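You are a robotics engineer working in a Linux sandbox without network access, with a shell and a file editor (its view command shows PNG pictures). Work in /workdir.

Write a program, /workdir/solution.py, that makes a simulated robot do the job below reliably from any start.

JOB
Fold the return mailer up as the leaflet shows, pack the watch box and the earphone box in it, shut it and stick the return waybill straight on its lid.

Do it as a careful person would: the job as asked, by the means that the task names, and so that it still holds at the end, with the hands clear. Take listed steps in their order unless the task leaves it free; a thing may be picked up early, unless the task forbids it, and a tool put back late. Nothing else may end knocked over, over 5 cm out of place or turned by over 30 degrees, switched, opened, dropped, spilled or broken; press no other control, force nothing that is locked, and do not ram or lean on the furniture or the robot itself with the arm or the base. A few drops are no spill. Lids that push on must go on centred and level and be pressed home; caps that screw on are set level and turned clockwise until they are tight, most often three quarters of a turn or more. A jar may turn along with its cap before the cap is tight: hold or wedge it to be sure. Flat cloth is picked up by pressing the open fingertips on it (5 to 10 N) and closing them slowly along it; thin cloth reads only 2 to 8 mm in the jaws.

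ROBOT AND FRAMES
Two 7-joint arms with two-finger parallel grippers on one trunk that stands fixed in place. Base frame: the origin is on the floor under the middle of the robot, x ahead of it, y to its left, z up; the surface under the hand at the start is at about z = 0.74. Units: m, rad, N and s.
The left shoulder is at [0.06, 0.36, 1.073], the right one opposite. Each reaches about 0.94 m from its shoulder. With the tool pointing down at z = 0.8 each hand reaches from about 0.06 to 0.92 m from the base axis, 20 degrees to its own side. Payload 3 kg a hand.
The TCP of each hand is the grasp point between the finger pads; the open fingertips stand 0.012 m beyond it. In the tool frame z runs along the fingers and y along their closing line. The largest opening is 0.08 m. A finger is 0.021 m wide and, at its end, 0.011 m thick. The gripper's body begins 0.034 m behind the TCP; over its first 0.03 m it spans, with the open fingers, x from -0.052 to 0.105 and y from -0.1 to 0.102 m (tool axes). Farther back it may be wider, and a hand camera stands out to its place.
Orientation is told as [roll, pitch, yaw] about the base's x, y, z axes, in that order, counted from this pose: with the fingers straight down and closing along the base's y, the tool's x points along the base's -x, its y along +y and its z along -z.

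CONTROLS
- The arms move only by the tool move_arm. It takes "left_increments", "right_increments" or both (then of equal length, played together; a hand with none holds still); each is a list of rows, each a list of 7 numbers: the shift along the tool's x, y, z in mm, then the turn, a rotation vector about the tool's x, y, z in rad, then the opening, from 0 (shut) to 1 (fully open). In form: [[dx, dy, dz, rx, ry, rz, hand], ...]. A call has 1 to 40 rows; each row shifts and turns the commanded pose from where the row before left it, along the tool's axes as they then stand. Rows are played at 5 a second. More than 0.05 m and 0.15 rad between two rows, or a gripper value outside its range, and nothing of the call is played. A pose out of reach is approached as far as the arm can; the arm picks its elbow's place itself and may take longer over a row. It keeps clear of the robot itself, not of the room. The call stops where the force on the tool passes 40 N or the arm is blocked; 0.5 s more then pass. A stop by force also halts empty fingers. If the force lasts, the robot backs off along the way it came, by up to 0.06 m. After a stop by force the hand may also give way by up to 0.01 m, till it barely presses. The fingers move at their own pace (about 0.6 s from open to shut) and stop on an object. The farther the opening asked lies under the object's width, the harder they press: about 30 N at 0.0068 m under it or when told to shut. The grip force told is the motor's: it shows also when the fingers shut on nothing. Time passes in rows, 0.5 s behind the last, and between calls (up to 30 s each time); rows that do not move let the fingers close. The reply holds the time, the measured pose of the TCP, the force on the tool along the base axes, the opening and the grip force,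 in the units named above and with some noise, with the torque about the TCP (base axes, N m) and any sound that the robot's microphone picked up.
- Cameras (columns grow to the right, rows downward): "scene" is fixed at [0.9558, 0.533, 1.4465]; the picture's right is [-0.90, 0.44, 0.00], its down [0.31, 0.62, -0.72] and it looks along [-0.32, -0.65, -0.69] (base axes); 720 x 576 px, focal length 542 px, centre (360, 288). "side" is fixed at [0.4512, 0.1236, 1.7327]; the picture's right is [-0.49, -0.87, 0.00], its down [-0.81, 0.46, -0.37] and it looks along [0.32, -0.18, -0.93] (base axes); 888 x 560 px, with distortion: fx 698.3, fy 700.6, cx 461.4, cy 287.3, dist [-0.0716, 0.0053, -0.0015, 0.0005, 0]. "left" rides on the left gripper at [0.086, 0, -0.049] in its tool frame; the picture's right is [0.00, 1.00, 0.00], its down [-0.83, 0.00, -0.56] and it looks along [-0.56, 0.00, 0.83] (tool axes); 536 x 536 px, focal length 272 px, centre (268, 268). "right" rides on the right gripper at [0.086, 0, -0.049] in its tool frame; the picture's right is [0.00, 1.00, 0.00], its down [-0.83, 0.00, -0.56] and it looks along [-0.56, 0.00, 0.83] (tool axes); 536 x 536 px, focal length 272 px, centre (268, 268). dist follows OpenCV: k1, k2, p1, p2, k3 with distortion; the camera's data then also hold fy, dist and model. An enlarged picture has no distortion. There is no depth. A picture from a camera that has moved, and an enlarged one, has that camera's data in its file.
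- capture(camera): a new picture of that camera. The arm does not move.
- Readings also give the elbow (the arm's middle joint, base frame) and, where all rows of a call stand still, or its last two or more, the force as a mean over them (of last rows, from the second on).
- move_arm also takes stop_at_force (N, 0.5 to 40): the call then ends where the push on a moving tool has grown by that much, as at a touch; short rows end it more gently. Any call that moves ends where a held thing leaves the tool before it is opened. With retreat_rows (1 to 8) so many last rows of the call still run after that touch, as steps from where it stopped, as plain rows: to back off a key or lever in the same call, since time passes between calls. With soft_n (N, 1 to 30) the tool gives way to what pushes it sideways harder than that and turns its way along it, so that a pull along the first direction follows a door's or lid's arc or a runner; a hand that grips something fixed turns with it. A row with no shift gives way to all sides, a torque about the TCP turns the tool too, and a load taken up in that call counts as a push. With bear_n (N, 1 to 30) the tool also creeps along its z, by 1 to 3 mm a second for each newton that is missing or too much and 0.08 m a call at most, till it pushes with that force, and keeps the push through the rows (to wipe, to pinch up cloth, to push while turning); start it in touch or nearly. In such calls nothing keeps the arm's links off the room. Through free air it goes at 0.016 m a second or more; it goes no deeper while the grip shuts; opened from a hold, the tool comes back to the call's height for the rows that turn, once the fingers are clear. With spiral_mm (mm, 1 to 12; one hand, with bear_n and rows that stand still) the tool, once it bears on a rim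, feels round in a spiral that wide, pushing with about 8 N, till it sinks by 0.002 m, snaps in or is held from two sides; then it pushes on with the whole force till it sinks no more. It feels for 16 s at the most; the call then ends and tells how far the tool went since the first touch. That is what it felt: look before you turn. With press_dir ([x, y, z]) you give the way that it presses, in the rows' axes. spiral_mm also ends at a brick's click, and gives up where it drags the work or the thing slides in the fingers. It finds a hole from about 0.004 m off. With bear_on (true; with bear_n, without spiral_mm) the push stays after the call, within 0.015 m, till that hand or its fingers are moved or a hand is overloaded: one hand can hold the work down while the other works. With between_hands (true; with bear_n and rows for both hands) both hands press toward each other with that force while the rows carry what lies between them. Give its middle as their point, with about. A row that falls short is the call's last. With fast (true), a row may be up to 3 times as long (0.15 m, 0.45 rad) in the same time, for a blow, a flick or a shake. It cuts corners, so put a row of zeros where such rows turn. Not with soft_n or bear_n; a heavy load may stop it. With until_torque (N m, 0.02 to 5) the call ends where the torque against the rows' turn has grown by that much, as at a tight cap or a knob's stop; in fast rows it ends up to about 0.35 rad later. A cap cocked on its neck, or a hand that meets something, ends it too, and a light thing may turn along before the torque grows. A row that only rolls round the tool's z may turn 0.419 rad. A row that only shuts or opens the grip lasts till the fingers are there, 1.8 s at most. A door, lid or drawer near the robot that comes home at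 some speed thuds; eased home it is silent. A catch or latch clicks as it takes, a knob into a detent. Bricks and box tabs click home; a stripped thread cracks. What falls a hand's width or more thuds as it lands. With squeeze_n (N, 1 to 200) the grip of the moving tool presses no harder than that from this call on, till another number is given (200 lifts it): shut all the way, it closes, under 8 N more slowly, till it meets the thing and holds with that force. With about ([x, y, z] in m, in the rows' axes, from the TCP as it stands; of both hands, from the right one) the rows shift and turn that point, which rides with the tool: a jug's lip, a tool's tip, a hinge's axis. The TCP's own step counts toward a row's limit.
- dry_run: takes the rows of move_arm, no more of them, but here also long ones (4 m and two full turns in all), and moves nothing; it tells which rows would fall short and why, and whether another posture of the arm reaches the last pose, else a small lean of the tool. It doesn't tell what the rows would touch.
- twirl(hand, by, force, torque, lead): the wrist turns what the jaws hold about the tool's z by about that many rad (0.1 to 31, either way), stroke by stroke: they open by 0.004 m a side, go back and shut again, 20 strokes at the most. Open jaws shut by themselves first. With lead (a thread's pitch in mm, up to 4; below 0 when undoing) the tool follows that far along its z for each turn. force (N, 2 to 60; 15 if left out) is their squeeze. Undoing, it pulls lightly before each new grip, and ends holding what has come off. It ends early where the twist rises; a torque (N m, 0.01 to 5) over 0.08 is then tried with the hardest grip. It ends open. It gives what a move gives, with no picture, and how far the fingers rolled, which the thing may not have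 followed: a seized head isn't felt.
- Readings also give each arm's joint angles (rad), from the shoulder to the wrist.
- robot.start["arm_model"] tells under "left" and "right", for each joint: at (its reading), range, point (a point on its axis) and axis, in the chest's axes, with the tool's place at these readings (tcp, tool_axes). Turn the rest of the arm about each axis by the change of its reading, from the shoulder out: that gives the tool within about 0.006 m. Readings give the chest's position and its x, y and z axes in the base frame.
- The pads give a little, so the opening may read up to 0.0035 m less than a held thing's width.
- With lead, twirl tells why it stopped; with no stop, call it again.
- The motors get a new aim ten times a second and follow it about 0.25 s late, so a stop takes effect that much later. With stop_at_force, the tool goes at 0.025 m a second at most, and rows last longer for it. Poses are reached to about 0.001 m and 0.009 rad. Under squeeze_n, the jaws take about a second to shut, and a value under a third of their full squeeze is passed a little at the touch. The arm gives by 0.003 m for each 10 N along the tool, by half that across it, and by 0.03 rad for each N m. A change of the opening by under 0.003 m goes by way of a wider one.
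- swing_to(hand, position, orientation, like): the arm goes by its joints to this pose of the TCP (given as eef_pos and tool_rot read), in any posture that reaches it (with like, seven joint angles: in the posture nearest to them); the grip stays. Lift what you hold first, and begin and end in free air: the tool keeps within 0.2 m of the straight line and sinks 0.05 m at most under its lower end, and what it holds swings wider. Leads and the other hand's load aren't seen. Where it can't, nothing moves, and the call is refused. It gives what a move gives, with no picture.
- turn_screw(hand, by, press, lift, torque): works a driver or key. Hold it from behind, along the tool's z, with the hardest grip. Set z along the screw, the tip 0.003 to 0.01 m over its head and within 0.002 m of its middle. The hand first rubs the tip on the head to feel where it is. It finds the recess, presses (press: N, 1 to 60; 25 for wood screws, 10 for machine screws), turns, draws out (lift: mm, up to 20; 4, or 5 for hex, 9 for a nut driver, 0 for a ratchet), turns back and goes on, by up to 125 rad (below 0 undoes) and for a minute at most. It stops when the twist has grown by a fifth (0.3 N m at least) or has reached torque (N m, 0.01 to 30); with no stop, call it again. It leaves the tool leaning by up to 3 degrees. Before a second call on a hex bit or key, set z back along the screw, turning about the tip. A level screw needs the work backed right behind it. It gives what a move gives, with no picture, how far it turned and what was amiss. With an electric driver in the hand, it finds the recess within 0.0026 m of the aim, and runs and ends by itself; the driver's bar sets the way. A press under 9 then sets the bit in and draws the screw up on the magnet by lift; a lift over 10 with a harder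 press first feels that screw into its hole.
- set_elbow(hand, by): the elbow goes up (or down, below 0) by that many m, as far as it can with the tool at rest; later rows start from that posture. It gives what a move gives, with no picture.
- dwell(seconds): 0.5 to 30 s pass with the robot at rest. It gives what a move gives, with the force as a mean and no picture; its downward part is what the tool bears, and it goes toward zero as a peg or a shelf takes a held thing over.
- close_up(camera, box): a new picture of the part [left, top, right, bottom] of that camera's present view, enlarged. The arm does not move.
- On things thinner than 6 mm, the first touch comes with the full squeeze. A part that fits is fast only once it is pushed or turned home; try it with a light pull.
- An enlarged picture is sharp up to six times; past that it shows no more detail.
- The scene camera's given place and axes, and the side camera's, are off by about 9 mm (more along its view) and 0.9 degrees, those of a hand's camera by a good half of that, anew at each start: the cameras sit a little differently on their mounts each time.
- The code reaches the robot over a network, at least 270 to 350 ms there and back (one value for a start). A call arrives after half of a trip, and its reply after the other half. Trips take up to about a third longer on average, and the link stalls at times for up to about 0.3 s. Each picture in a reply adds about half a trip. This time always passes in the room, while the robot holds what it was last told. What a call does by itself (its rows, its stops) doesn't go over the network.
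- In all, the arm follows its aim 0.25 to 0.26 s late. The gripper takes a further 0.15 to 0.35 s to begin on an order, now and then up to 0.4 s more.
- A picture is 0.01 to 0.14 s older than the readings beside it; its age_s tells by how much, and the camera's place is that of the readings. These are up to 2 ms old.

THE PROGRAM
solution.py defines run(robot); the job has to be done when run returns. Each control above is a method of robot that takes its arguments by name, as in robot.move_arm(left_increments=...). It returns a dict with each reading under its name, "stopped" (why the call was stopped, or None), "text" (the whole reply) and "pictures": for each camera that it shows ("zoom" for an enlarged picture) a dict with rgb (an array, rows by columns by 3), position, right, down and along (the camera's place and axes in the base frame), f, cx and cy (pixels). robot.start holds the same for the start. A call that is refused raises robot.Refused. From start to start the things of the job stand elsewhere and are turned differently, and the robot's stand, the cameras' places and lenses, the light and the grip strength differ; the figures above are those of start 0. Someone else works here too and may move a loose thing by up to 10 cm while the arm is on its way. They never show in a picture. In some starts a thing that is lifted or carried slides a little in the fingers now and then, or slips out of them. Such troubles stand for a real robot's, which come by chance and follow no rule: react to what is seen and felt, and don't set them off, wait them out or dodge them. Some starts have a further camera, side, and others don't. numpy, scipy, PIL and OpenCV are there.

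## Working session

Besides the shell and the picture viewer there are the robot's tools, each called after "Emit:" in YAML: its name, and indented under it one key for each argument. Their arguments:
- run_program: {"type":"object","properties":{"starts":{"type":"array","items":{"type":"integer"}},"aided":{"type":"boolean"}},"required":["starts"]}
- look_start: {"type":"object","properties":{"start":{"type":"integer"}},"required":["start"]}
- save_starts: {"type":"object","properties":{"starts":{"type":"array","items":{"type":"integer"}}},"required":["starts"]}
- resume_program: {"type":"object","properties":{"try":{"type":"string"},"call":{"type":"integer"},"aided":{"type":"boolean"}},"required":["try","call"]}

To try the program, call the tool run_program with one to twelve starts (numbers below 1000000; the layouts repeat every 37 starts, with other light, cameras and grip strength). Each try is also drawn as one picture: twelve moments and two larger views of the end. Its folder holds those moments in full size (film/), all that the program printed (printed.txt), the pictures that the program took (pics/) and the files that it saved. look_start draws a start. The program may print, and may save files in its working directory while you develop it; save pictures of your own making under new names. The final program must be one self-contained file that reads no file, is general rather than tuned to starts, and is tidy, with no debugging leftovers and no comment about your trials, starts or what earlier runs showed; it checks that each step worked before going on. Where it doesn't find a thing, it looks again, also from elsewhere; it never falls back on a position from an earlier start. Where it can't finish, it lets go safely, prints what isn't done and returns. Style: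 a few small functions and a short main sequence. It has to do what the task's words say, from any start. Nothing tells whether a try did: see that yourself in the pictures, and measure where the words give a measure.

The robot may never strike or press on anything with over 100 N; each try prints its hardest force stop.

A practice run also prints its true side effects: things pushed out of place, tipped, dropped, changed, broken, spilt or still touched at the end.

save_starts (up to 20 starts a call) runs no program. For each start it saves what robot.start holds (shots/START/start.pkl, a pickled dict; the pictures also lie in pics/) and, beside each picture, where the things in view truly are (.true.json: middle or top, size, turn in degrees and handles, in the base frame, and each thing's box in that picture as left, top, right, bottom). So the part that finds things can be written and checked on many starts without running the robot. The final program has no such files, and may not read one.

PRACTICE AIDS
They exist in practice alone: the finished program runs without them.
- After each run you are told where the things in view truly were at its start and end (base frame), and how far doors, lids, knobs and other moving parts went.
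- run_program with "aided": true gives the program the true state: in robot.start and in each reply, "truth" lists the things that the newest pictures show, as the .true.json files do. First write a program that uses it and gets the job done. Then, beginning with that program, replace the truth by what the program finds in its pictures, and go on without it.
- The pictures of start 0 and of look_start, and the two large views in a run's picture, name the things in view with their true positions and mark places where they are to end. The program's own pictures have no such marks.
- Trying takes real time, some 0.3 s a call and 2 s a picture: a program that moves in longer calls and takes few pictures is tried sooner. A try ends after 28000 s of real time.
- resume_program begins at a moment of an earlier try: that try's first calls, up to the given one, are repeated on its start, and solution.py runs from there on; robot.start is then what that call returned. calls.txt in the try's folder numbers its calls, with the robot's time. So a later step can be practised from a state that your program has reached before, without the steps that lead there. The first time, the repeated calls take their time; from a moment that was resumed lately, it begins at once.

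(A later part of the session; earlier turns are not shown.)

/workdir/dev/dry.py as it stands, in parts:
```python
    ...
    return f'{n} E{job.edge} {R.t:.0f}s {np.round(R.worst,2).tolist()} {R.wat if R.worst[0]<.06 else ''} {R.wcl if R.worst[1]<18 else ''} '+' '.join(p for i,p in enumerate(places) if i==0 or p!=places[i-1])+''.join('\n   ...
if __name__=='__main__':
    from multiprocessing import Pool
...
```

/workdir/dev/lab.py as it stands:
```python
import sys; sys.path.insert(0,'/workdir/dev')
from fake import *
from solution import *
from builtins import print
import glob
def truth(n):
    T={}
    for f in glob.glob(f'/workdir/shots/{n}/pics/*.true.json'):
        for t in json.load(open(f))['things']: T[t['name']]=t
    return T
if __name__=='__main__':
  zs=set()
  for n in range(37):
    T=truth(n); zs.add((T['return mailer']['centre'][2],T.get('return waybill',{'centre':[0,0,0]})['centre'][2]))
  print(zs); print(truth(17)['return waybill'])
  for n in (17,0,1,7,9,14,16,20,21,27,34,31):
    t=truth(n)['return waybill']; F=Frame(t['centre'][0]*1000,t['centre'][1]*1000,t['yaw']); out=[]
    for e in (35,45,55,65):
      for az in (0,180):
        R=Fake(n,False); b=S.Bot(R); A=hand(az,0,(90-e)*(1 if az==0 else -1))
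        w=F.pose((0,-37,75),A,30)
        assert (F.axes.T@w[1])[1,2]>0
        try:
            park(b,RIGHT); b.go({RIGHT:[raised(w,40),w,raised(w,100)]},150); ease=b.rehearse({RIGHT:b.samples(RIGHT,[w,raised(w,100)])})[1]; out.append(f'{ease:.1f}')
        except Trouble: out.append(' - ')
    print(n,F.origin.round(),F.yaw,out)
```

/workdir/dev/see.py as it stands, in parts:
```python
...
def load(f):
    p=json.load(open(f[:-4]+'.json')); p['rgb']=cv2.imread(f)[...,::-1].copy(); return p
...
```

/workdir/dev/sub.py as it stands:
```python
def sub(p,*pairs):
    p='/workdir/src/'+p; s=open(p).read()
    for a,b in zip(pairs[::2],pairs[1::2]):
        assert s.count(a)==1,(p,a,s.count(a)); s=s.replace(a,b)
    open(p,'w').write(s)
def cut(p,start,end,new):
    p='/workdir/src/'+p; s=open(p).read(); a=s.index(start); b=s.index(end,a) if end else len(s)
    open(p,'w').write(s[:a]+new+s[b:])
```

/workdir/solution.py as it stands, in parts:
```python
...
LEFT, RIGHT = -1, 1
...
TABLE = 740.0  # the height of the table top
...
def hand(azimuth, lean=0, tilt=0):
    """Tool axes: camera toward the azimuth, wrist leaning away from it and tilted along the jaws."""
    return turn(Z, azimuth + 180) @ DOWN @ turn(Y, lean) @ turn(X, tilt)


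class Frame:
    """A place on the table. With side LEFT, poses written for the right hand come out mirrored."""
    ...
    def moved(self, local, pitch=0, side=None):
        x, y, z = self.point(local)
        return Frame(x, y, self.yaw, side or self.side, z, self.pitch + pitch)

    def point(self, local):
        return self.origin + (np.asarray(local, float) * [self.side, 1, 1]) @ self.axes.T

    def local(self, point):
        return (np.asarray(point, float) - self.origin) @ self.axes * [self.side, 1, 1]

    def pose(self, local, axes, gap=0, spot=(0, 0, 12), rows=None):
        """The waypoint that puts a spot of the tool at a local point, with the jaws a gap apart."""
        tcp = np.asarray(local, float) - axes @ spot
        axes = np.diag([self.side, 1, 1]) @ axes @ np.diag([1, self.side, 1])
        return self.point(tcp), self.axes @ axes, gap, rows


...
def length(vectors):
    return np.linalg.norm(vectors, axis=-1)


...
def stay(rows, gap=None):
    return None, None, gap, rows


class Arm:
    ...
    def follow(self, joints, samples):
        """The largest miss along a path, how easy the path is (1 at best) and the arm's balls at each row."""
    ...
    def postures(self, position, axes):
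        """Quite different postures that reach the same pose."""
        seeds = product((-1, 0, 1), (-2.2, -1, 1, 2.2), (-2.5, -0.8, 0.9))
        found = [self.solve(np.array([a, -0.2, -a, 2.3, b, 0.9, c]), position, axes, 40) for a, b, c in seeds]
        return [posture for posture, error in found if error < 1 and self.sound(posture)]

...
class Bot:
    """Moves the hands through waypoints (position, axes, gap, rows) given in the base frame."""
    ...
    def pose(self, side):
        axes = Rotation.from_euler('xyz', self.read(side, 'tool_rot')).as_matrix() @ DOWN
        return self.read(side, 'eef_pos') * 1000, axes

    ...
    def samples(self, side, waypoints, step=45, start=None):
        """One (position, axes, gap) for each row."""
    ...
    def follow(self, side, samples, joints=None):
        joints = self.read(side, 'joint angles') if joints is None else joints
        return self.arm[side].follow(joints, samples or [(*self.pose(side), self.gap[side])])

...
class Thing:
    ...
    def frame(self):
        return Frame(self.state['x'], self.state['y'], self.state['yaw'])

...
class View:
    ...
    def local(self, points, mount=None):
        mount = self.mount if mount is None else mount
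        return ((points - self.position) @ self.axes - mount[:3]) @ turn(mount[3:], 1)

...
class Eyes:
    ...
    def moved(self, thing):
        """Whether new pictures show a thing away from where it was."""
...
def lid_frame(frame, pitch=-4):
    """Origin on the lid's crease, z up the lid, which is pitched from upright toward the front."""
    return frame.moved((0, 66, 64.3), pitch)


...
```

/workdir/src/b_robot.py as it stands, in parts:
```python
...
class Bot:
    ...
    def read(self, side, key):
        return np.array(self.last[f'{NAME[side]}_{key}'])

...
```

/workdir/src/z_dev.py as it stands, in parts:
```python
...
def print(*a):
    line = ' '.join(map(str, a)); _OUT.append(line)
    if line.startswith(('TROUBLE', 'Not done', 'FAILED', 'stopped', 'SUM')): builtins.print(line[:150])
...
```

```bash
cd /workdir; tail -62 runs/083_start209/calls.txt | tr '\n' ';' | sed 's/ s / /g; s/capture/c/g'; echo; cat dev/d.py | head -90; grep -B3 -A14 "finds no way" runs/07[01]*/dev.txt | cut -c1-200 | head -40
```

```text
389 1039.2 c;390 1039.7 c;391 1040.3 c;392 1040.8 c;393 1045.1 move_arm;394 1046.8 swing_to;395 1048.3 swing_to;396 1049.7 swing_to;397 1051.3 swing_to;398 1054.7 move_arm;399 1055.0 c;400 1055.6 c;401 1056.2 c;402 1056.8 c;403 1061.9 move_arm;404 1063.6 swing_to;405 1065.1 swing_to;406 1066.6 swing_to;407 1068.2 swing_to;408 1068.5 c;409 1069.1 c;410 1069.6 c;411 1070.1 c;412 1077.1 move_arm;413 1077.4 c;414 1078.1 c;415 1078.7 c;416 1079.2 c;417 1087.9 move_arm;418 1102.1 move_arm;419 1104.5 move_arm;420 1110.4 move_arm;421 1117.8 move_arm;422 1118.1 c;423 1118.8 c;424 1119.4 c;425 1119.9 c;426 1125.3 move_arm;427 1127.0 swing_to;428 1128.7 swing_to;429 1130.1 swing_to;430 1133.7 move_arm;431 1134.1 c;432 1134.7 c;433 1135.2 c;434 1135.8 c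;435 1142.1 move_arm;436 1143.4 c;437 1144.1 c;438 1144.6 c;439 1145.1 c;440 1148.9 move_arm;441 1150.0 c;442 1150.5 c;443 1151.1 c;444 1151.7 c;445 1154.9 move_arm;446 1155.9 c;447 1156.4 c;448 1157.0 c;449 1157.5 c;450 1161.2 move_arm;
import sys; sys.path.insert(0,'/workdir/dev')
from dry import *
S.Eyes.share=lambda *a:0
def one(n): return dry(n,first=int(sys.argv[1]),last=int(sys.argv[2]),verbose=int(sys.argv[3]))
from multiprocessing import Pool
for r in Pool(2).imap(one,[int(a) for a in sys.argv[4:]] or range(37)): print(r,flush=True)
runs/070_start6/dev.txt-  793s see earphone box  err [107.9   9.8  -5.2]  cpu 0.8
runs/070_start6/dev.txt-  793s see mailer  err [0.1 2.7 0.3]  cpu 0.9
runs/070_start6/dev.txt-  814s see earphone box  err [ 87.  -11.1 -16.5]  cpu 0.9
runs/070_start6/dev.txt:TROUBLE 820s #318 the arm finds no way ['pack:1166', 'draw_nearer:1155', 'approach:726', 'go:357', 'leap:339']
runs/070_start6/dev.txt-  820s at trouble | Router=90 Rtop=80 Rbear=90 Louter=90 Ltop=83 Lbear=90 | M [ 505. -140.    0.] -90.0 0 | F 0.0 0.0 w 20.5 80.0
runs/070_start6/dev.txt-   packed? earphone box [ -4.2 -63.8   0. ] -1 0.04 err [-364.5 -147.9   63. ]
runs/070_start6/dev.txt-  820s see earphone box  err [ 84.4 -10.5 -20.8]  cpu 0.7
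runs/070_start6/dev.txt-  820s see earphone box  err [ 83.9 -11.7 -25.6]  cpu 0.9
runs/070_start6/dev.txt:TROUBLE 830s #324 the arm finds no way ['pack:1166', 'draw_nearer:1155', 'approach:726', 'go:357', 'leap:339']
runs/070_start6/dev.txt-  830s at trouble | Router=90 Rtop=80 Rbear=90 Louter=90 Ltop=83 Lbear=90 | M [ 505. -140.    0.] -90.0 0 | F 0.0 0.0 w 20.5 80.0
runs/070_start6/dev.txt-   packed? earphone box [-37.1 -59.5   0. ] -10 0.04 err [-360.3 -115.1   54.3]
runs/070_start6/dev.txt-  830s see earphone box  err [ 82.3  -9.7 -22.4]  cpu 0.5
runs/070_start6/dev.txt-  830s see earphone box  err [ 82.7  -9.  -19. ]  cpu 0.6
runs/070_start6/dev.txt:TROUBLE 842s #331 the arm finds no way ['pack:1166', 'draw_nearer:1155', 'approach:726', 'go:357', 'leap:339']
runs/070_start6/dev.txt-  842s at trouble | Router=90 Rtop=80 Rbear=90 Louter=90 Ltop=83 Lbear=90 | M [ 505. -140.    0.] -90.0 0 | F 0.0 0.0 w 20.5 80.0
runs/070_start6/dev.txt-   packed? earphone box [ -3.8 -63.4   0. ] 0 0.04 err [-364.1 -148.5   64.1]
runs/070_start6/dev.txt-  842s see earphone box  err [ 85.  -10.3 -17. ]  cpu 0.8
runs/070_start6/dev.txt-  842s see earphone box  err [ 83.3 -10.5 -16.4]  cpu 0.6
runs/070_start6/dev.txt:TROUBLE 853s #337 the arm finds no way ['pack:1166', 'draw_nearer:1155', 'approach:726', 'go:357', 'leap:339']
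runs/070_start6/dev.txt-  853s at trouble | Router=90 Rtop=80 Rbear=90 Louter=90 Ltop=83 Lbear=90 | M [ 505. -140.    0.] -90.0 0 | F 0.0 0.0 w 20.5 80.0
runs/070_start6/dev.txt-Not done: packing the earphone box, packing the watch box, folding the tuck flap, folding the right wing, folding the left wing, shutting the lid, laying the waybill on the lid
runs/070_start6/dev.txt-  853s end | Router=90 Rtop=80 Rbear=90 Louter=90 Ltop=83 Lbear=90 | M [ 505. -140.    0.] -90.0 0 | F 0.0 0.0 w 20.5 80.0
--
runs/071_start15/dev.txt-  1054s see mailer  err [ 2.5 -2.   2.2] Lwing=100/103 cpu 1.1
runs/071_start15/dev.txt-== 1054s #407 shutting the lid [510.5 -11.  -87.8] 334.0 386.4907758210579
runs/071_start15/dev.txt-   > 1095s #427 right hand out of reach, approached as far as the arm can: row 1 (row 1: the arm is stretched; short by 0.01 m and 0.0 rad)
runs/071_start15/dev.txt:TROUBLE 1095s #428 the arm finds no way ['shut_lid:1271', 'approach:739', 'go:366', 'leap:346']
runs/071_start15/dev.txt-  1095s at trouble | Rwing=92 Rtop=81 Linner=96 Rinner=98 Router=90 Ltop=83 Louter=90 Lwing=103 back=88 tuck=48 | M [508.  -9.   0.] -89.0 0 | F 1.0 1.0 w 80.0 42.9
runs/071_start15/dev.txt-  1128s bent | Rbear=90 Rwing=92 Rtop=81 Linner=96 Rinner=98 Ltop=83 lid=11 Lwing=103 front=89 back=88 tuck=110 | M [508.  -9.   0.] -89.0 0 | F 0.0 6.0 w 80.0 44.4
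runs/071_start15/dev.txt-   ! 1129s #445 stopped in row 2 (right hand): the held thing left the tool; the commanded pose is now the measured one
runs/071_start15/dev.txt-  1135s entered | Rwing=92 Rtop=81 Linner=96 Rinner=98 Ltop=83 lid=68 Rfear=90 Lwing=103 front=89 back=91 tuck=112 | M [510.  -9.   0.] -89.0 0 | F 0.0 4.0 w 80.0 44.3
runs/071_start15/dev.txt-  1148s see mailer  err [ 1.5  0.3 -0.2] lid=90/91 tuck=88/88 cpu 2.9
runs/071_start15/dev.txt-== 1148s #453 laying the waybill on the lid [502.5  -8.7 -89.2] 334.0 386.4907758210579
runs/071_start15/dev.txt-  1170s pinched | Rtop=81 Rinner=98 Router=90 Ltop=83 Louter=90 lid=91 front=84 back=91 tuck=88 | M [501.  -9.   0.] -89.0 0 | F 0.0 4.0 w 80.0 0.5
runs/071_start15/dev.txt-   label [ -2.3  -6.2 100. ] 0.029693255575978128 47 age 0
runs/071_start15/dev.txt-   held [-0.9 -7.1  0.7] 0.06 true [-0.6 -3.7 -6.6] 149.0 116
runs/071_start15/dev.txt-   label [ -2.4  29.5 156. ] 0.4511631546502173 61 age 0
runs/071_start15/dev.txt-  1217s pinned | Rwing=92 Rtop=81 Rinner=98 Router=90 Ltop=83 Louter=90 lid=91 Rfear=90 front=89 back=91 tuck=89 | M [501.  -9.   0.] -89.0 0 | F 8.0 1.0 w 80.0 0.5
runs/071_start15/dev.txt-   label [-2.6  8.5 80. ] 1.4511631546502173 10 age 0
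runs/071_start15/dev.txt-  1227s laid | Rwing=92 Rtop=81 Rinner=98 Router=90 Ltop=83 Louter=90 lid=91 Rfear=90 front=89 back=91 tuck=88 | M [506. -11.   0.] -90.0 0 | F 1.0 1.0 w 80.0 24.4
```

```bash
cd /workdir && python3 dev/packed.py 083 188 189 191 193 196 197 201 205 206 209 216 220
```

```text
(no output)
```

View /tmp/s.png

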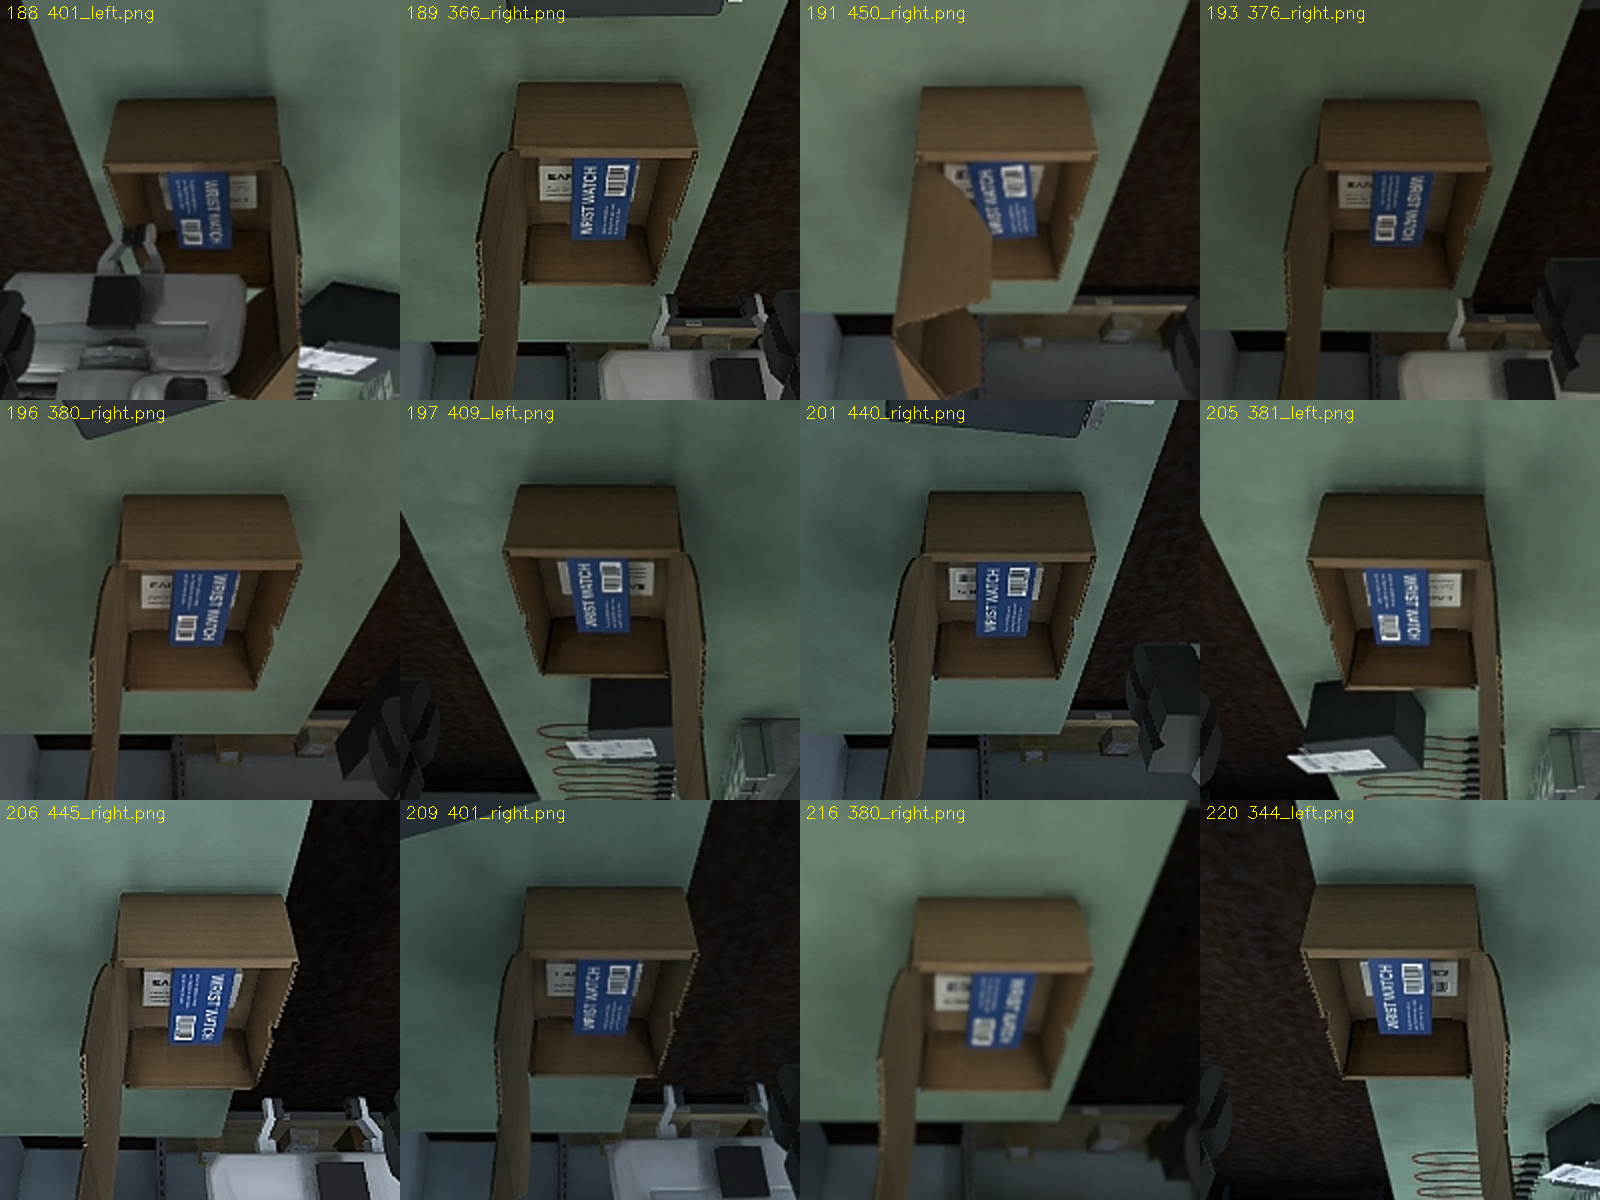

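```bash
cd /workdir && cat > /tmp/reach.py <<'E'
import sys,pickle; sys.path.insert(0,'/workdir')
import numpy as np, solution as S
from solution import *
st=pickle.load(open('/workdir/shots/24/start.pkl','rb'))
class R: start=st
bot=Bot(R)
def path(frame,off=55):
    def tips(pitch, bend, back, front):
        lid = lid_frame(frame.moved((0, -min(pitch / 3, 5), 0)), pitch)
        tuck = lid.moved((0, 0, 120), bend)
        return frame.local(lid.point((0, 1.5, 120 - back))), frame.local(tuck.point((0, 1.5, front)))
    def span(pitch, bend, back, rows):
        behind, ahead = tips(pitch, bend, back, 32)
        _, y, z = behind - ahead
        return frame.pose((behind + ahead) / 2, hand(0, 0, np.degrees(np.arctan2(z, y))), np.hypot(y, z), rows=rows)
    def push(pitch, rows):
        return frame.pose(tips(pitch, 90, 42, 0)[0], hand(0), 80, (0, -40, 12), rows)
    catch = span(6, 50, 13, 10)
    catch = [(catch[0] - off * catch[1][:, 2], *catch[1:]), catch, stay(2)]
    bend = [span(*step, 4) for step in ((7, 66, 20), (8, 85, 30), (9, 102, 38), (10, 114, 42))] + [stay(2)]
    lead = [span(pitch, 114, 42, 2) for pitch in range(14, 70, 5)] + [stay(2)]
    home = [push(70, 8), push(80, 5), push(90, 8), push(94, 4), stay(4)]
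    return catch+bend+lead+home
if __name__=='__main__':
  for x,y,yaw in ((512,-6,-88),(505,-6,-88),(498,-6,-88),(490,-6,-88),(512,-30,-88),(512,-6,-90),(498,-8,-89),(505,5,-91),(495,23,-91),(540,-130,-90),(550,-130,-88)):
    out=[]
    for side in (RIGHT,LEFT):
        p=path(Frame(x,y,yaw,side)); arm=bot.arm[side]; over=np.r_[p[0][0][:2],max(p[0][0][2],TABLE+260)]
        ps=arm.postures(over,p[0][1]); sm=bot.samples(side,p,start=(over,p[0][1]))
        res=[arm.follow(q,sm)[:2] for q in ps]
        wrist=[length(a-207*m[:,2]-arm.points[1]) for a,m,_ in sm]
        out.append((side,len(ps),np.round(max(res,key=lambda r:r[1]),2).tolist() if res else None, round(max(wrist)),int(np.argmax(wrist)),round(wrist[12])))
    print(x,y,yaw,out, (p[0][0]-[x,y,TABLE]).round(), p[0][1][:,2].round(2))
E
time python3 /tmp/reach.py; sed -n 1,200p dev/dry.py | cut -c1-220 | head -90
```

```text
512 -6 -88 [(1, 0, None, 787, 0, 774), (-1, 0, None, 785, 0, 772)] [ 90.   3. 231.] [-0.74 -0.03 -0.67]
505 -6 -88 [(1, 0, None, 781, 0, 768), (-1, 32, [0.27, 0.64], 779, 0, 766)] [ 90.   3. 231.] [-0.74 -0.03 -0.67]
498 -6 -88 [(1, 33, [0.3, 0.75], 775, 0, 762), (-1, 33, [0.28, 0.86], 773, 0, 760)] [ 90.   3. 231.] [-0.74 -0.03 -0.67]
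490 -6 -88 [(1, 31, [0.27, 0.93], 768, 0, 755), (-1, 31, [0.25, 0.99], 766, 0, 753)] [ 90.   3. 231.] [-0.74 -0.03 -0.67]
512 -30 -88 [(1, 25, [0.62, 0.55], 776, 0, 763), (-1, 0, None, 796, 0, 784)] [ 90.   3. 231.] [-0.74 -0.03 -0.67]
512 -6 -90 [(1, 0, None, 783, 0, 771), (-1, 0, None, 789, 0, 776)] [ 90.   0. 231.] [-0.75 -0.   -0.67]
498 -8 -89 [(1, 33, [0.28, 0.84], 772, 0, 759), (-1, 33, [0.26, 0.83], 776, 0, 763)] [ 90.   2. 231.] [-0.75 -0.01 -0.67]
505 5 -91 [(1, 0, None, 780, 0, 768), (-1, 0, None, 780, 0, 767)] [ 90.  -2. 231.] [-0.75  0.01 -0.67]
495 23 -91 [(1, 23, [0.51, 0.52], 780, 0, 767), (-1, 30, [0.27, 1.0], 763, 0, 750)] [ 90.  -2. 231.] [-0.75  0.01 -0.67]
540 -130 -90 [(1, 30, [0.25, 0.95], 762, 0, 749), (-1, 0, None, 877, 0, 865)] [ 90.   0. 231.] [-0.75 -0.   -0.67]
550 -130 -88 [(1, 0, None, 774, 0, 760), (-1, 0, None, 880, 0, 868)] [ 90.   3. 231.] [-0.74 -0.03 -0.67]
# whole job against the fake robot with perfect eyes
import sys,os,io,contextlib; sys.path.insert(0,'/workdir/dev'); os.chdir('/workdir')
from lab import *
D=pickle.load(open('/workdir/dev/layouts.pkl','rb'))
def put(t,p): t.state.update(x=float(p[0]),y=float(p[1]),yaw=float(p[2]))
def track(eyes,thing,folds=()): thing.state.update(folds); return True
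S.Eyes.track=track; S.Eyes.moved=lambda e,t:False; S.Eyes.look=lambda e:[]; S.Eyes.__init__=lambda e,b:e.__dict__.update(views=[],mounts={},tables={})
S.LAB=S.DEV_HELD=lambda *a:0; S.packed=lambda *a,**k:False; S.stuck=lambda j:True; S.on_lid=lambda j:S.find(j,j.mailer) and bool(j.load)
class M_:
    def __init__(s,*a): pass
    def fit(s,*a): pass
    def cost(s,c): return abs(c['yaw']+50)
    def agreement(s): return 1
S.Match=M_; _locked=S.locked
def locked(job,side): job.bot.clicks=1; return _locked(job,side)
S.locked=locked
def boxdist(t,P,h):
    L=t.frame.local(P[:,:3]); b=np.c_[abs(L[:,:2])-np.array(t.size[:2])/2,L[:,2]-h]
    return np.linalg.norm(b.clip(0),axis=1)+b.max(1).clip(None,0)-P[:,3]
BALL0=BALL+['corner']*4
def dry(n,d=None,first=0,last=99,verbose=0,prep=None):
    d=d or D[n]; R=Fake(n,verbose); job=S.Job(R); job.edge=round((d['es'][3]-35)/50)*50+35; job.left_edge=d['left']
    for t,k in zip([job.mailer,job.waybill]+job.boxes,('mailer','label','ear','watch')): put(t,d[k])
    F=Thing('feeder',0,(120,118,75)); F.put(job.waybill.frame.moved((0,32,0))); out=[]; hits={}; places=[]
    mv=R.move_arm
    def move_arm(**k):
        n0=len(R.log); r=mv(**k); return r
    step=[0]; _b=S.Arm.balls
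    def check(name):
        for poses,wh in R.log:
            pass
    S.park(job,VANTAGES[1]); S.park(job); prep and prep(job)
    R.hook=[]
    def move(paths,*a,**k):
        mv0(paths,*a,**k)
        if 'draw_nearer' in where() and 'approach' not in where():
            b=min(job.boxes,key=lambda b:np.linalg.norm(b.frame.origin-paths[-1][2][0])); d=paths[-1][-1][0]-paths[-1][2][0]; b.state['x']+=d[0]; b.state['y']+=d[1]; places.append(f'drag{d[:2].round()}')
    mv0=job.bot.move; job.bot.move=move
    fw=S.find_way
    def find_way(job,*a,**k):
        w=fw(job,*a,**k); P=np.vstack([p.point(job.mailer.outline()) for p in w[1:]])
        g=[t.distance(P) for t in [F]+[b for b in job.boxes if not b.state.get('z')]]
        places.append(f'({w[-1].x:.0f},{w[-1].y:.0f})'+(str(np.round(g).astype(int).tolist()) if min(g)<4 else '')); return w
    S.find_way=find_way; S.DEV_SLIDE=lambda d,f:places.append('s'+'+-'[d<0]+''.join(f'<{a}{"+-"[b<0]}{"+-"[c<0]}{k:.0f}>' for k,(a,b,c) in f))
    for i,(name,action,chk) in enumerate(S.steps(job)):
        if i<max(first,1) or i>last: continue
        R.balls=[]
        try:
            action(job)
            if 'packing' in name: b=job.boxes['watch' in name]; b.put(job.mailer.frame); b.state['z']=3; S.find(job,job.mailer)
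            elif chk: chk(job)
        except Trouble as e: out.append(f'{name}: {e} {where(e)} {LASTR[0]}'); break
        P=np.vstack(R.balls); h=[]; BALL=BALL0
        if 'waybill' not in name and (x:=boxdist(F,P,75)).min()<8: h.append(f'feeder {x.min():.0f} {BALL[x.argmin()%len(BALL)]}')
        for b in job.boxes:
            if not b.state.get('z') and (x:=boxdist(b,P,19)).min()<2: h.append(f'{b.name} {x.min():.0f} {BALL[x.argmin()%len(BALL)]} {P[x.argmin()].round()}')
        x=(job.edge+485+(P[:,2]-740).clip(0)*.35-P[:,0])*.94-P[:,3]
        if x.min()<8: h.append(f'leaflet {x.min():.0f} {BALL[x.argmin()%len(BALL)]}')
        if h: out.append(f'{name}: '+', '.join(h))
    S.find_way=fw
    return f'{n} E{job.edge} {R.t:.0f}s {np.round(R.worst,2).tolist()} {R.wat if R.worst[0]<.06 else ''} {R.wcl if R.worst[1]<18 else ''} '+' '.join(p for i,p in enumerate(places) if i==0 or p!=places[i-1])+''.join('\n  
if __name__=='__main__':
    from multiprocessing import Pool
    ns=[int(a) for a in sys.argv[1:]] or range(37)
    for r in Pool(2).imap(dry,ns): print(r,flush=True)
real	0m30.207s
user	0m29.121s
sys	0m0.344s
```

```bash
cd /workdir && python3 - <<'E'
import sys; sys.path.insert(0,'/workdir/dev')
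from sub import *
sub('f_shut.py',"""    catch = span(6, 50, 13, 10)
    catch = [(catch[0] - 55 * catch[1][:, 2], *catch[1:]), catch, stay(2)]
""","""    catch = [frame.pose((0, 82, 222), hand(0, 0, -33), 43, rows=10), span(6, 50, 13, 10), stay(2)]
""")
s=open('/tmp/reach.py').read()
s=s.replace("    bend = [span","    print(catch[1][2], frame.local(catch[0][0]).round(), frame.local(catch[1][0]).round(), catch[1][1][:,2].round(2)) if frame.x==512 and frame.yaw==-90 else 0\n    catch = [frame.pose((0, 82, 222), hand(0, 0, -33), 43, rows=10), span(6, 50, 13, 10), stay(2)]\n    bend = [span")
s=s.replace("(505,-6,-88),(498,-6,-88),(490,-6,-88),(512,-30,-88),","(525,-2,-88),").replace("(498,-8,-89),(505,5,-91),(495,23,-91),(540,-130,-90),(550,-130,-88)","(555,-120,-88),(461,-109,-90)")
open('/tmp/reach.py','w').write(s)
E
./mk; (python3 dev/d.py 1 99 0 24 > /tmp/d1.txt 2>&1 &) ; python3 /tmp/reach.py; sleep 12; cat /tmp/d1.txt
```

```text
(no output)
```

```bash
cd /workdir; grep -n "catch" src/f_shut.py; echo ---; cat /tmp/d1.txt; echo ---; wc /tmp/reach.py; echo ---; diff bak/src_083/f_shut.py src/f_shut.py; diff -rq bak/src_083 src
```

```text
144:    catch = [frame.pose((0, 82, 222), hand(0, 0, -33), 43, rows=10), span(6, 50, 13, 10), stay(2)]
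148:    approach(job, job.mailer, {side: catch + bend + lead + home}, 245)
149:    bot.move({side: catch + bend})
---
---
  35  222 2180 /tmp/reach.py
---
144,145c144
<     catch = span(6, 50, 13, 10)
<     catch = [(catch[0] - 55 * catch[1][:, 2], *catch[1:]), catch, stay(2)]
---
>     catch = [frame.pose((0, 82, 222), hand(0, 0, -33), 43, rows=10), span(6, 50, 13, 10), stay(2)]
Files bak/src_083/f_shut.py and src/f_shut.py differ
```

```bash
cd /workdir; cat src/f_shut.py; cat dev/d.py
```

```text
def make_room(job, box):
    """Take the tray to where the hands can get at its lid, and where the left arm passes that on its way to a box."""
    x, shoulder = np.clip(505, job.edge + 55, job.edge + 185), job.bot.arm[LEFT].points[1]
    lane = np.interp(x + 95, (shoulder[0], box.frame.x), (shoulder[1], box.frame.y))
    carry(job, LEFT, find_way(job, x, (-150, np.clip(lane - 270, -135, 40 - 4.5 * (x - 505))), rim(oblong(380, 300))))
    let_go(job)


def drop_path(frame, layer):
    """The first box goes on the base and the second across it, with the hand tilted clear of the lid."""
    point, azimuth, tilt = (((0, 5, 31), -90, 0), ((0, -7, 69), 180, -25))[layer]
    *onward, drop = [frame.pose(at, hand(azimuth, 0, tilt * part), 0, (0, 0, 9))
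                     for at, part in (((-280, -5, 65), 0), ((-190, -35, 110), 0.6), ((0, -22, 110), 1), (point, 1))]
    return onward + [raised(drop, 15, 5), raised(drop, 0, 4), stay(2)]


def fetch_path(job, box):
    """Down on a box with the left hand, up and out beside the tray; the hand faces the way that suits it better."""
    def path(azimuth):
        around = place.pose((0, 0, 7), hand(azimuth), 80, rows=6)
        x, y, _ = job.mailer.frame.local(around[0])
        beside = job.mailer.frame.point((min(x, -280), y, 70))
        lifted = [(position, around[1], 0, 6) for position in (around[0] + 50 * Z, beside)]
        return [raised(around, 70), around, stay(4, 0)] + lifted + drop_path(job.mailer.frame, job.boxes.index(box))

    def cost(path):
        return awkwardness(job, LEFT, path[1]) / 100 - job.bot.best_posture(LEFT, path)[0]
    place = find(job, box)
    return min(path(0), path(180), key=cost)


def draw_nearer(job, box, waypoint):
    """Draw a box toward the shoulder under the fingertips if it lies too far out for a grip; tells whether it did."""
    position, axes, _, _ = waypoint
    out = job.bot.arm[LEFT].outward(position)
    excess = max(length(out) - 760, beyond_back(job, position + HAND_OUTLINE @ axes.T) - 5)
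    if excess > 0:
        top = Frame(*position[:2], 0, z=TABLE + box.size[2])
        path = press_down(top, 0, 0, hand(np.degrees(np.arctan2(out[1], out[0])), 35), 20)
        near = path[-2][0] - out / out[0] * (excess + 15)
        path += [straight(near, 15), straight(near + 80 * Z, 6)]
        approach(job, box, {LEFT: path}, 270)
        job.bot.move({LEFT: path})
    return excess > 0


def pack(job, box):
    """Fetch a box with the left hand and set it in the tray."""
    if packed(job, box):
        return
    make_room(job, box)
    bot, path = job.bot, fetch_path(job, box)
    if draw_nearer(job, box, path[1]):
        path = fetch_path(job, box)
    approach(job, box, {LEFT: path}, 270)
    bot.move({LEFT: path[:3]})
    if abs(bot.width(LEFT) - box.size[1]) > 6:
        raise Trouble(f'the {box.name} is not in the jaws')
    job.load[LEFT] = [path[3], (path[1][0] + 2 * Z, None, 0, 6), stay(4, 80)]
    bot.move({LEFT: path[3:5]})
    path = bring(job, LEFT, partial(drop_path, layer=job.boxes.index(box)), 70)
    bot.move({LEFT: path}, step=30)
    NOTE(bot, 'lowered')
    job.load.clear()
    bot.escape(LEFT, [stay(4, box.size[1] + 8), straight(path[2][0], 6)])
    bot.move({LEFT: [straight(job.mailer.frame.point((-60, -90, 200)))]})


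def seen_at(job, thing, frame, turns):
    """A copy of a thing where the hands' cameras show it against the card near a frame, or None."""
    copy = Thing(thing.name, (thing.colour[0], 'card', 'table'), thing.size, z=frame.origin[2] - TABLE)
    copy.put(frame)
    match = Match(job.eyes.near(), copy)
    match.settle((60, 60), turns, 6)
    DEV_PACKED(job, copy)
    return copy if match.agreement() > 0.3 else None


def within(thing, frame, half_size):
    return (abs(frame.local(thing.solids()[0])[:, :2]) < half_size).all()


def packed(job, box):
    """Whether a box lies in the tray."""
    frame = find(job, job.mailer)
    inside = seen_at(job, box, frame.moved((0, 0, 3 + 18 * job.boxes.index(box))), range(-90, 90, 15))
    if inside and within(inside, frame, (105, 70)):
        box.state = inside.state
    return 'z' in box.state


def lid_frame(frame, pitch=-4):
    """Origin on the lid's crease, z up the lid, which is pitched from upright toward the front."""
    return frame.moved((0, 66, 64.3), pitch)


def fold_tuck(job):
    """Pinch the tuck flap from above and turn it down toward the front."""
    hold(job, LEFT)
    frame = find(job, job.mailer)

    def pinch(angle, gap=0, out=0, rows=None):
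        return lid_frame(frame).moved((0, 0, 120), angle).pose((55, 0, 36 + out), hand(180, 50), gap, rows=rows)
    path = [pinch(0, 60, 50), pinch(0, 60, 0, 4), stay(4, 0)]
    path += [pinch(angle) for angle in range(8, 97, 8)] + [stay(8)] + [pinch(angle) for angle in range(88, 47, -8)]
    job.bot.visit(RIGHT, path + [stay(3, 40), pinch(48, 40, 50)], 285)


def fold_wing(job, side):
    """One finger wraps the wing over, the other backs the lid; a squeeze makes the fold stay."""
    hold(job, -side, inset=60 * (side == LEFT))
    frame = find(job, job.mailer).on(side)

    def finger(x, y, gap, tilt, rows=None):
        return lid_frame(frame).pose((92 + x, y, 68), hand(180, 72, tilt), gap, (0, -gap / 2, 12), rows)
    over = [finger(*step, 2) for step in (
        (44, 14, 45, 17), (43, 0, 45, 17), (40, -11, 45, 20), (33, -23, 45, 23), (24, -31, 48, 25),
        (12, -36, 48, 25), (0, -37, 47, 22), (-12, -35, 42, 16), (-24, -28, 33, 10), (-30, -18, 22, 5))]
    flat = [finger(-31, -4.5, 6, 0, 4), stay(20, 0)]
    job.bot.visit(side, [finger(95, 28, 45, 17), finger(44, 28, 45, 17, 4)] + over + flat, 250)
    job.bot.move({side: [finger(-31, -10, 17, 0, 3)] + over[:4:-1] + [finger(60, -40, 60, 20, 6)]})


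def shut_lid(job):
    """With a finger on the lid and one on the tuck flap, bend the flap in and lead it down behind the front wall."""
    let_go(job)
    bot, side = job.bot, nearer_hand(find(job, job.mailer))
    frame = job.mailer.frame.on(side)

    def tips(pitch, bend, back, front):
        lid = lid_frame(frame.moved((0, -min(pitch / 3, 5), 0)), pitch)
        tuck = lid.moved((0, 0, 120), bend)
        return frame.local(lid.point((0, 1.5, 120 - back))), frame.local(tuck.point((0, 1.5, front)))

    def span(pitch, bend, back, rows):
        behind, ahead = tips(pitch, bend, back, 32)
        _, y, z = behind - ahead
        return frame.pose((behind + ahead) / 2, hand(0, 0, np.degrees(np.arctan2(z, y))), np.hypot(y, z), rows=rows)

    def push(pitch, rows):
        return frame.pose(tips(pitch, 90, 42, 0)[0], hand(0), 80, (0, -40, 12), rows)
    catch = [frame.pose((0, 82, 222), hand(0, 0, -33), 43, rows=10), span(6, 50, 13, 10), stay(2)]
    bend = [span(*step, 4) for step in ((7, 66, 20), (8, 85, 30), (9, 102, 38), (10, 114, 42))] + [stay(2)]
    lead = [span(pitch, 114, 42, 2) for pitch in range(14, 70, 5)] + [stay(2)]
    home = [push(70, 8), push(80, 5), push(90, 8), push(94, 4), stay(4)]
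    approach(job, job.mailer, {side: catch + bend + lead + home}, 245)
    bot.move({side: catch + bend})
    NOTE(bot, 'bent')
    bot.move({side: lead})
    NOTE(bot, 'entered')
    bot.move({side: home})
    bot.move({side: [raised(home[2], 15, 5), raised(home[2], 100)]})


def scoop(place, azimuth, angle, gap, rows=None, out=0, slope=SLOPE):
    """The pose whose lower finger bears the waybill's end, turned up by an angle about its first bend."""
    axes = hand(azimuth, 0, (90 - slope) * cos(azimuth)) @ turn(Y, 50)
    lower_pad = (0, -np.sign(axes[2, 1]) * gap / 2, -2)
    return place.pose((0, -20 - 31 * cos(angle) - out, 31 * sin(angle)), axes, gap, lower_pad, rows)


def peel_path(label, azimuth):
    """Get a finger under the waybill's jutting end, turn that up, pinch it and peel."""
    label = label.moved((0, 0, FEEDER))
    at = partial(scoop, label, azimuth)
    reach = [raised(at(0, 44, out=25), 30), at(-10, 44, 3, 25), at(-10, 44, 4)]
    lift = [at(angle, 42 - 0.44 * angle, 2) for angle in np.linspace(0, SLOPE, 5)]
    peel = [scoop(label.moved((0, -25, up)), azimuth, SLOPE, 0, rows) for up, rows in ((50, 10), (170, 6))]
    return reach + lift + [at(SLOPE, 0, 6), stay(4)] + peel


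def lay_path(frame, azimuth, amend=(np.zeros(3), np.eye(3))):
    """Lay the waybill down far end first, slide out and shut again; amended for how it sits in the jaws."""
    def held(angle, up, gap=0, rows=2, out=0):
        place = frame.moved((0, 77.5 - 4 * (1 - angle / (SLOPE + 6)) - 71 * cos(angle), 66 + 71 * sin(angle) + up))
        position, axes, _, _ = scoop(place, azimuth, SLOPE, gap, out=out, slope=min(45 + angle / 2, SLOPE))
        return position + axes @ amend[0], axes @ amend[1], gap, rows
    down = [held(SLOPE + 6, 45), held(SLOPE + 6, 0, rows=6)] + [held(angle, 3) for angle in np.linspace(SLOPE, 0, 8)]
    away = [held(0, 3, 14, 4), stay(4), held(0, 5, 14, 3, 8), held(0, 5, 14, 10, 45), held(0, 80, 24, 5, 70)]
    return down + [stay(3)] + away + [stay(6, 0)]


def pin_path(frame, azimuth):
    """The left hand's way to press on the waybill's far half, leaning clear of the right hand."""
    gap, points = 80 * (azimuth == 0), ((-190, 95, 130), (-18, 26, 78), (-18, 26, 61))
    return [frame.pose(point, hand(125, -50), gap, (10, -0.56 * gap, 12), 8) for point in points] + [stay(3)]


def inspect_waybill(job):
    """Show the held waybill to the other hand's camera; gives the amendment for its lay path."""
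    def swung(angle):
        return {'x': 51 * sin(angle), 'y': 51 * cos(angle) - 2, 'yaw': -angle}
    bot, axes = job.bot, turn(X, 30) @ hand(180)
    x, y, z = bot.aim[LEFT][0] - (35, 190, 125)
    bot.go({RIGHT: [(np.array([x, y, z]), axes, 0, None)]}, 200)
    label = Pinched(job.waybill, Frame(x, y, 0, z=z, pitch=-60), **swung(50))
    meant, match = label.frame, Match([view for view in job.eyes.look() if view.camera == NAME[LEFT]], label)
    label.state.update(min(map(swung, range(-10, 91, 10)), key=match.cost))
    match.fit(POSE, (4, 2.5, 1.5, 1))
    DEV_HELD(job, label, match)
    if match.agreement() < 0.5:
        if Match(job.eyes.views, job.waybill).agreement() > 0.6:
            job.load.clear()
            raise Trouble('the waybill has stayed on the feeder')
        label.put(meant)
    bot.move({RIGHT: [straight(np.array([x + 30, y - 140, z + 55]))]})
    tool, back = label.jaws.axes.T @ axes, meant.axes @ label.frame.axes.T
    return (meant.origin - back @ label.frame.origin) @ tool, tool.T @ back @ tool


def peel_waybill(job):
    """Take the waybill off the feeder with the right hand; gives the azimuth at which that holds it."""
    bot, frame, label = job.bot, find(job, job.mailer), find(job, job.waybill)
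    azimuth = max((0, 180), key=lambda way: min(bot.best_posture(RIGHT, path)[0]
                                                for path in (peel_path(label, way), lay_path(frame, way))))
    peel = peel_path(label, azimuth)
    approach(job, job.waybill, {RIGHT: peel}, 150)
    bot.move({RIGHT: peel[:-2]})
    NOTE(bot, 'pinched'); LAB(job, label)
    job.load[RIGHT] = peel[:-3:-1] + peel[-4::-1]
    bot.move({RIGHT: peel[-2:]})
    return azimuth


def lay_waybill(job, azimuth):
    """Lay the held waybill on the lid. The other hand pins it while the glued finger slides out."""
    bot, lay = job.bot, bring(job, RIGHT, partial(lay_path, azimuth=azimuth, amend=inspect_waybill(job)), 190)
    LAB(job, job.mailer.frame)
    bot.move({RIGHT: lay[:-6]})
    way_back = job.load.pop(RIGHT)
    with suppress(Trouble):
        bot.visit(LEFT, pin_path(job.mailer.frame, azimuth), 150)
    NOTE(bot, 'pinned'); LAB(job, job.mailer.frame)
    bot.escape(RIGHT, lay[-6:])
    bot.escape(LEFT, [straight(bot.aim[LEFT][0] + up * Z + left * Y, 4) for up, left in ((20, 0), (100, 100))])
    NOTE(bot, 'laid'); LAB(job, job.mailer.frame)
    job.load[RIGHT] = way_back


def stick_waybill(job):
    """Peel the waybill off and lay it on the lid; lay it again if it has come away with the finger."""
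    if on_lid(job):
        return
    azimuth = peel_waybill(job)
    for _ in range(3):
        lay_waybill(job, azimuth)
        if on_lid(job):
            job.load.clear()
            return
    raise Trouble('the waybill does not stay on the lid')


def on_lid(job):
    """The waybill as the pictures show it on the lid, or None."""
    return seen_at(job, job.waybill, find(job, job.mailer).moved((0, 0, 66)), range(-30, 31, 10))


def stuck(job):
    """Whether the waybill lies straight on the lid."""
    label, lid = on_lid(job), job.mailer.frame
    return bool(label) and abs(wrap(label.frame.yaw - lid.yaw)) < 8 and within(label, lid, (95, 68))


def press_waybill(job):
    """Dab along the waybill with the fingertips."""
    lid = find(job, job.mailer).moved((0, 1.5, 66))
    dabs = [lid.pose((0, y, z), hand(0), 0, rows=rows) for y in (20, 40, 0, -20, -40)
            for z, rows in ((14 + 16 * (y == -40), 2), (-4.5, 4), (-4.5, 2), (14, 2))]
    path = [raised(dabs[0], 40)] + dabs + [raised(dabs[-1], 80)]
    approach(job, job.mailer, {RIGHT: path}, 150)
    job.bot.move({RIGHT: path})
    NOTE(job.bot, 'stuck'); LAB(job, lid)
import sys; sys.path.insert(0,'/workdir/dev')
from dry import *
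S.Eyes.share=lambda *a:0
def one(n): return dry(n,first=int(sys.argv[1]),last=int(sys.argv[2]),verbose=int(sys.argv[3]))
from multiprocessing import Pool
for r in Pool(2).imap(one,[int(a) for a in sys.argv[4:]] or range(37)): print(r,flush=True)
```

```bash
cd /workdir; cat /tmp/reach.py; echo; (timeout 100 python3 dev/d.py 1 99 0 24 4 > /tmp/d1.txt 2>&1; echo rc $?; cat /tmp/d1.txt)
```

```text
import sys,pickle; sys.path.insert(0,'/workdir')
import numpy as np, solution as S
from solution import *
st=pickle.load(open('/workdir/shots/24/start.pkl','rb'))
class R: start=st
bot=Bot(R)
def path(frame,off=55):
    def tips(pitch, bend, back, front):
        lid = lid_frame(frame.moved((0, -min(pitch / 3, 5), 0)), pitch)
        tuck = lid.moved((0, 0, 120), bend)
        return frame.local(lid.point((0, 1.5, 120 - back))), frame.local(tuck.point((0, 1.5, front)))
    def span(pitch, bend, back, rows):
        behind, ahead = tips(pitch, bend, back, 32)
        _, y, z = behind - ahead
        return frame.pose((behind + ahead) / 2, hand(0, 0, np.degrees(np.arctan2(z, y))), np.hypot(y, z), rows=rows)
    def push(pitch, rows):
        return frame.pose(tips(pitch, 90, 42, 0)[0], hand(0), 80, (0, -40, 12), rows)
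    catch = span(6, 50, 13, 10)
    catch = [(catch[0] - off * catch[1][:, 2], *catch[1:]), catch, stay(2)]
    print(catch[1][2], frame.local(catch[0][0]).round(), frame.local(catch[1][0]).round(), catch[1][1][:,2].round(2)) if frame.x==512 and frame.yaw==-90 else 0
    catch = [frame.pose((0, 82, 222), hand(0, 0, -33), 43, rows=10), span(6, 50, 13, 10), stay(2)]
    bend = [span(*step, 4) for step in ((7, 66, 20), (8, 85, 30), (9, 102, 38), (10, 114, 42))] + [stay(2)]
    lead = [span(pitch, 114, 42, 2) for pitch in range(14, 70, 5)] + [stay(2)]
    home = [push(70, 8), push(80, 5), push(90, 8), push(94, 4), stay(4)]
    return catch+bend+lead+home
if __name__=='__main__':
  for x,y,yaw in ((512,-6,-88),(525,-2,-88),(512,-6,-90),(555,-120,-88),(461,-109,-90)):
    out=[]
    for side in (RIGHT,LEFT):
        p=path(Frame(x,y,yaw,side)); arm=bot.arm[side]; over=np.r_[p[0][0][:2],max(p[0][0][2],TABLE+260)]
        ps=arm.postures(over,p[0][1]); sm=bot.samples(side,p,start=(over,p[0][1]))
        res=[arm.follow(q,sm)[:2] for q in ps]
        wrist=[length(a-207*m[:,2]-arm.points[1]) for a,m,_ in sm]
        out.append((side,len(ps),np.round(max(res,key=lambda r:r[1]),2).tolist() if res else None, round(max(wrist)),int(np.argmax(wrist)),round(wrist[12])))
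    print(x,y,yaw,out, (p[0][0]-[x,y,TABLE]).round(), p[0][1][:,2].round(2))

rc 0
24 E435 1091s [0.24, 28.36]   (525,20) s+<35-+15><35++15> (525,20) (545,160) (505,20) (505,-10)
4 E385 1093s [0.16, 22.94]   (475,40) s-<35++15><35++15> (475,40) (525,40) (545,160) (505,20) (505,0)
```

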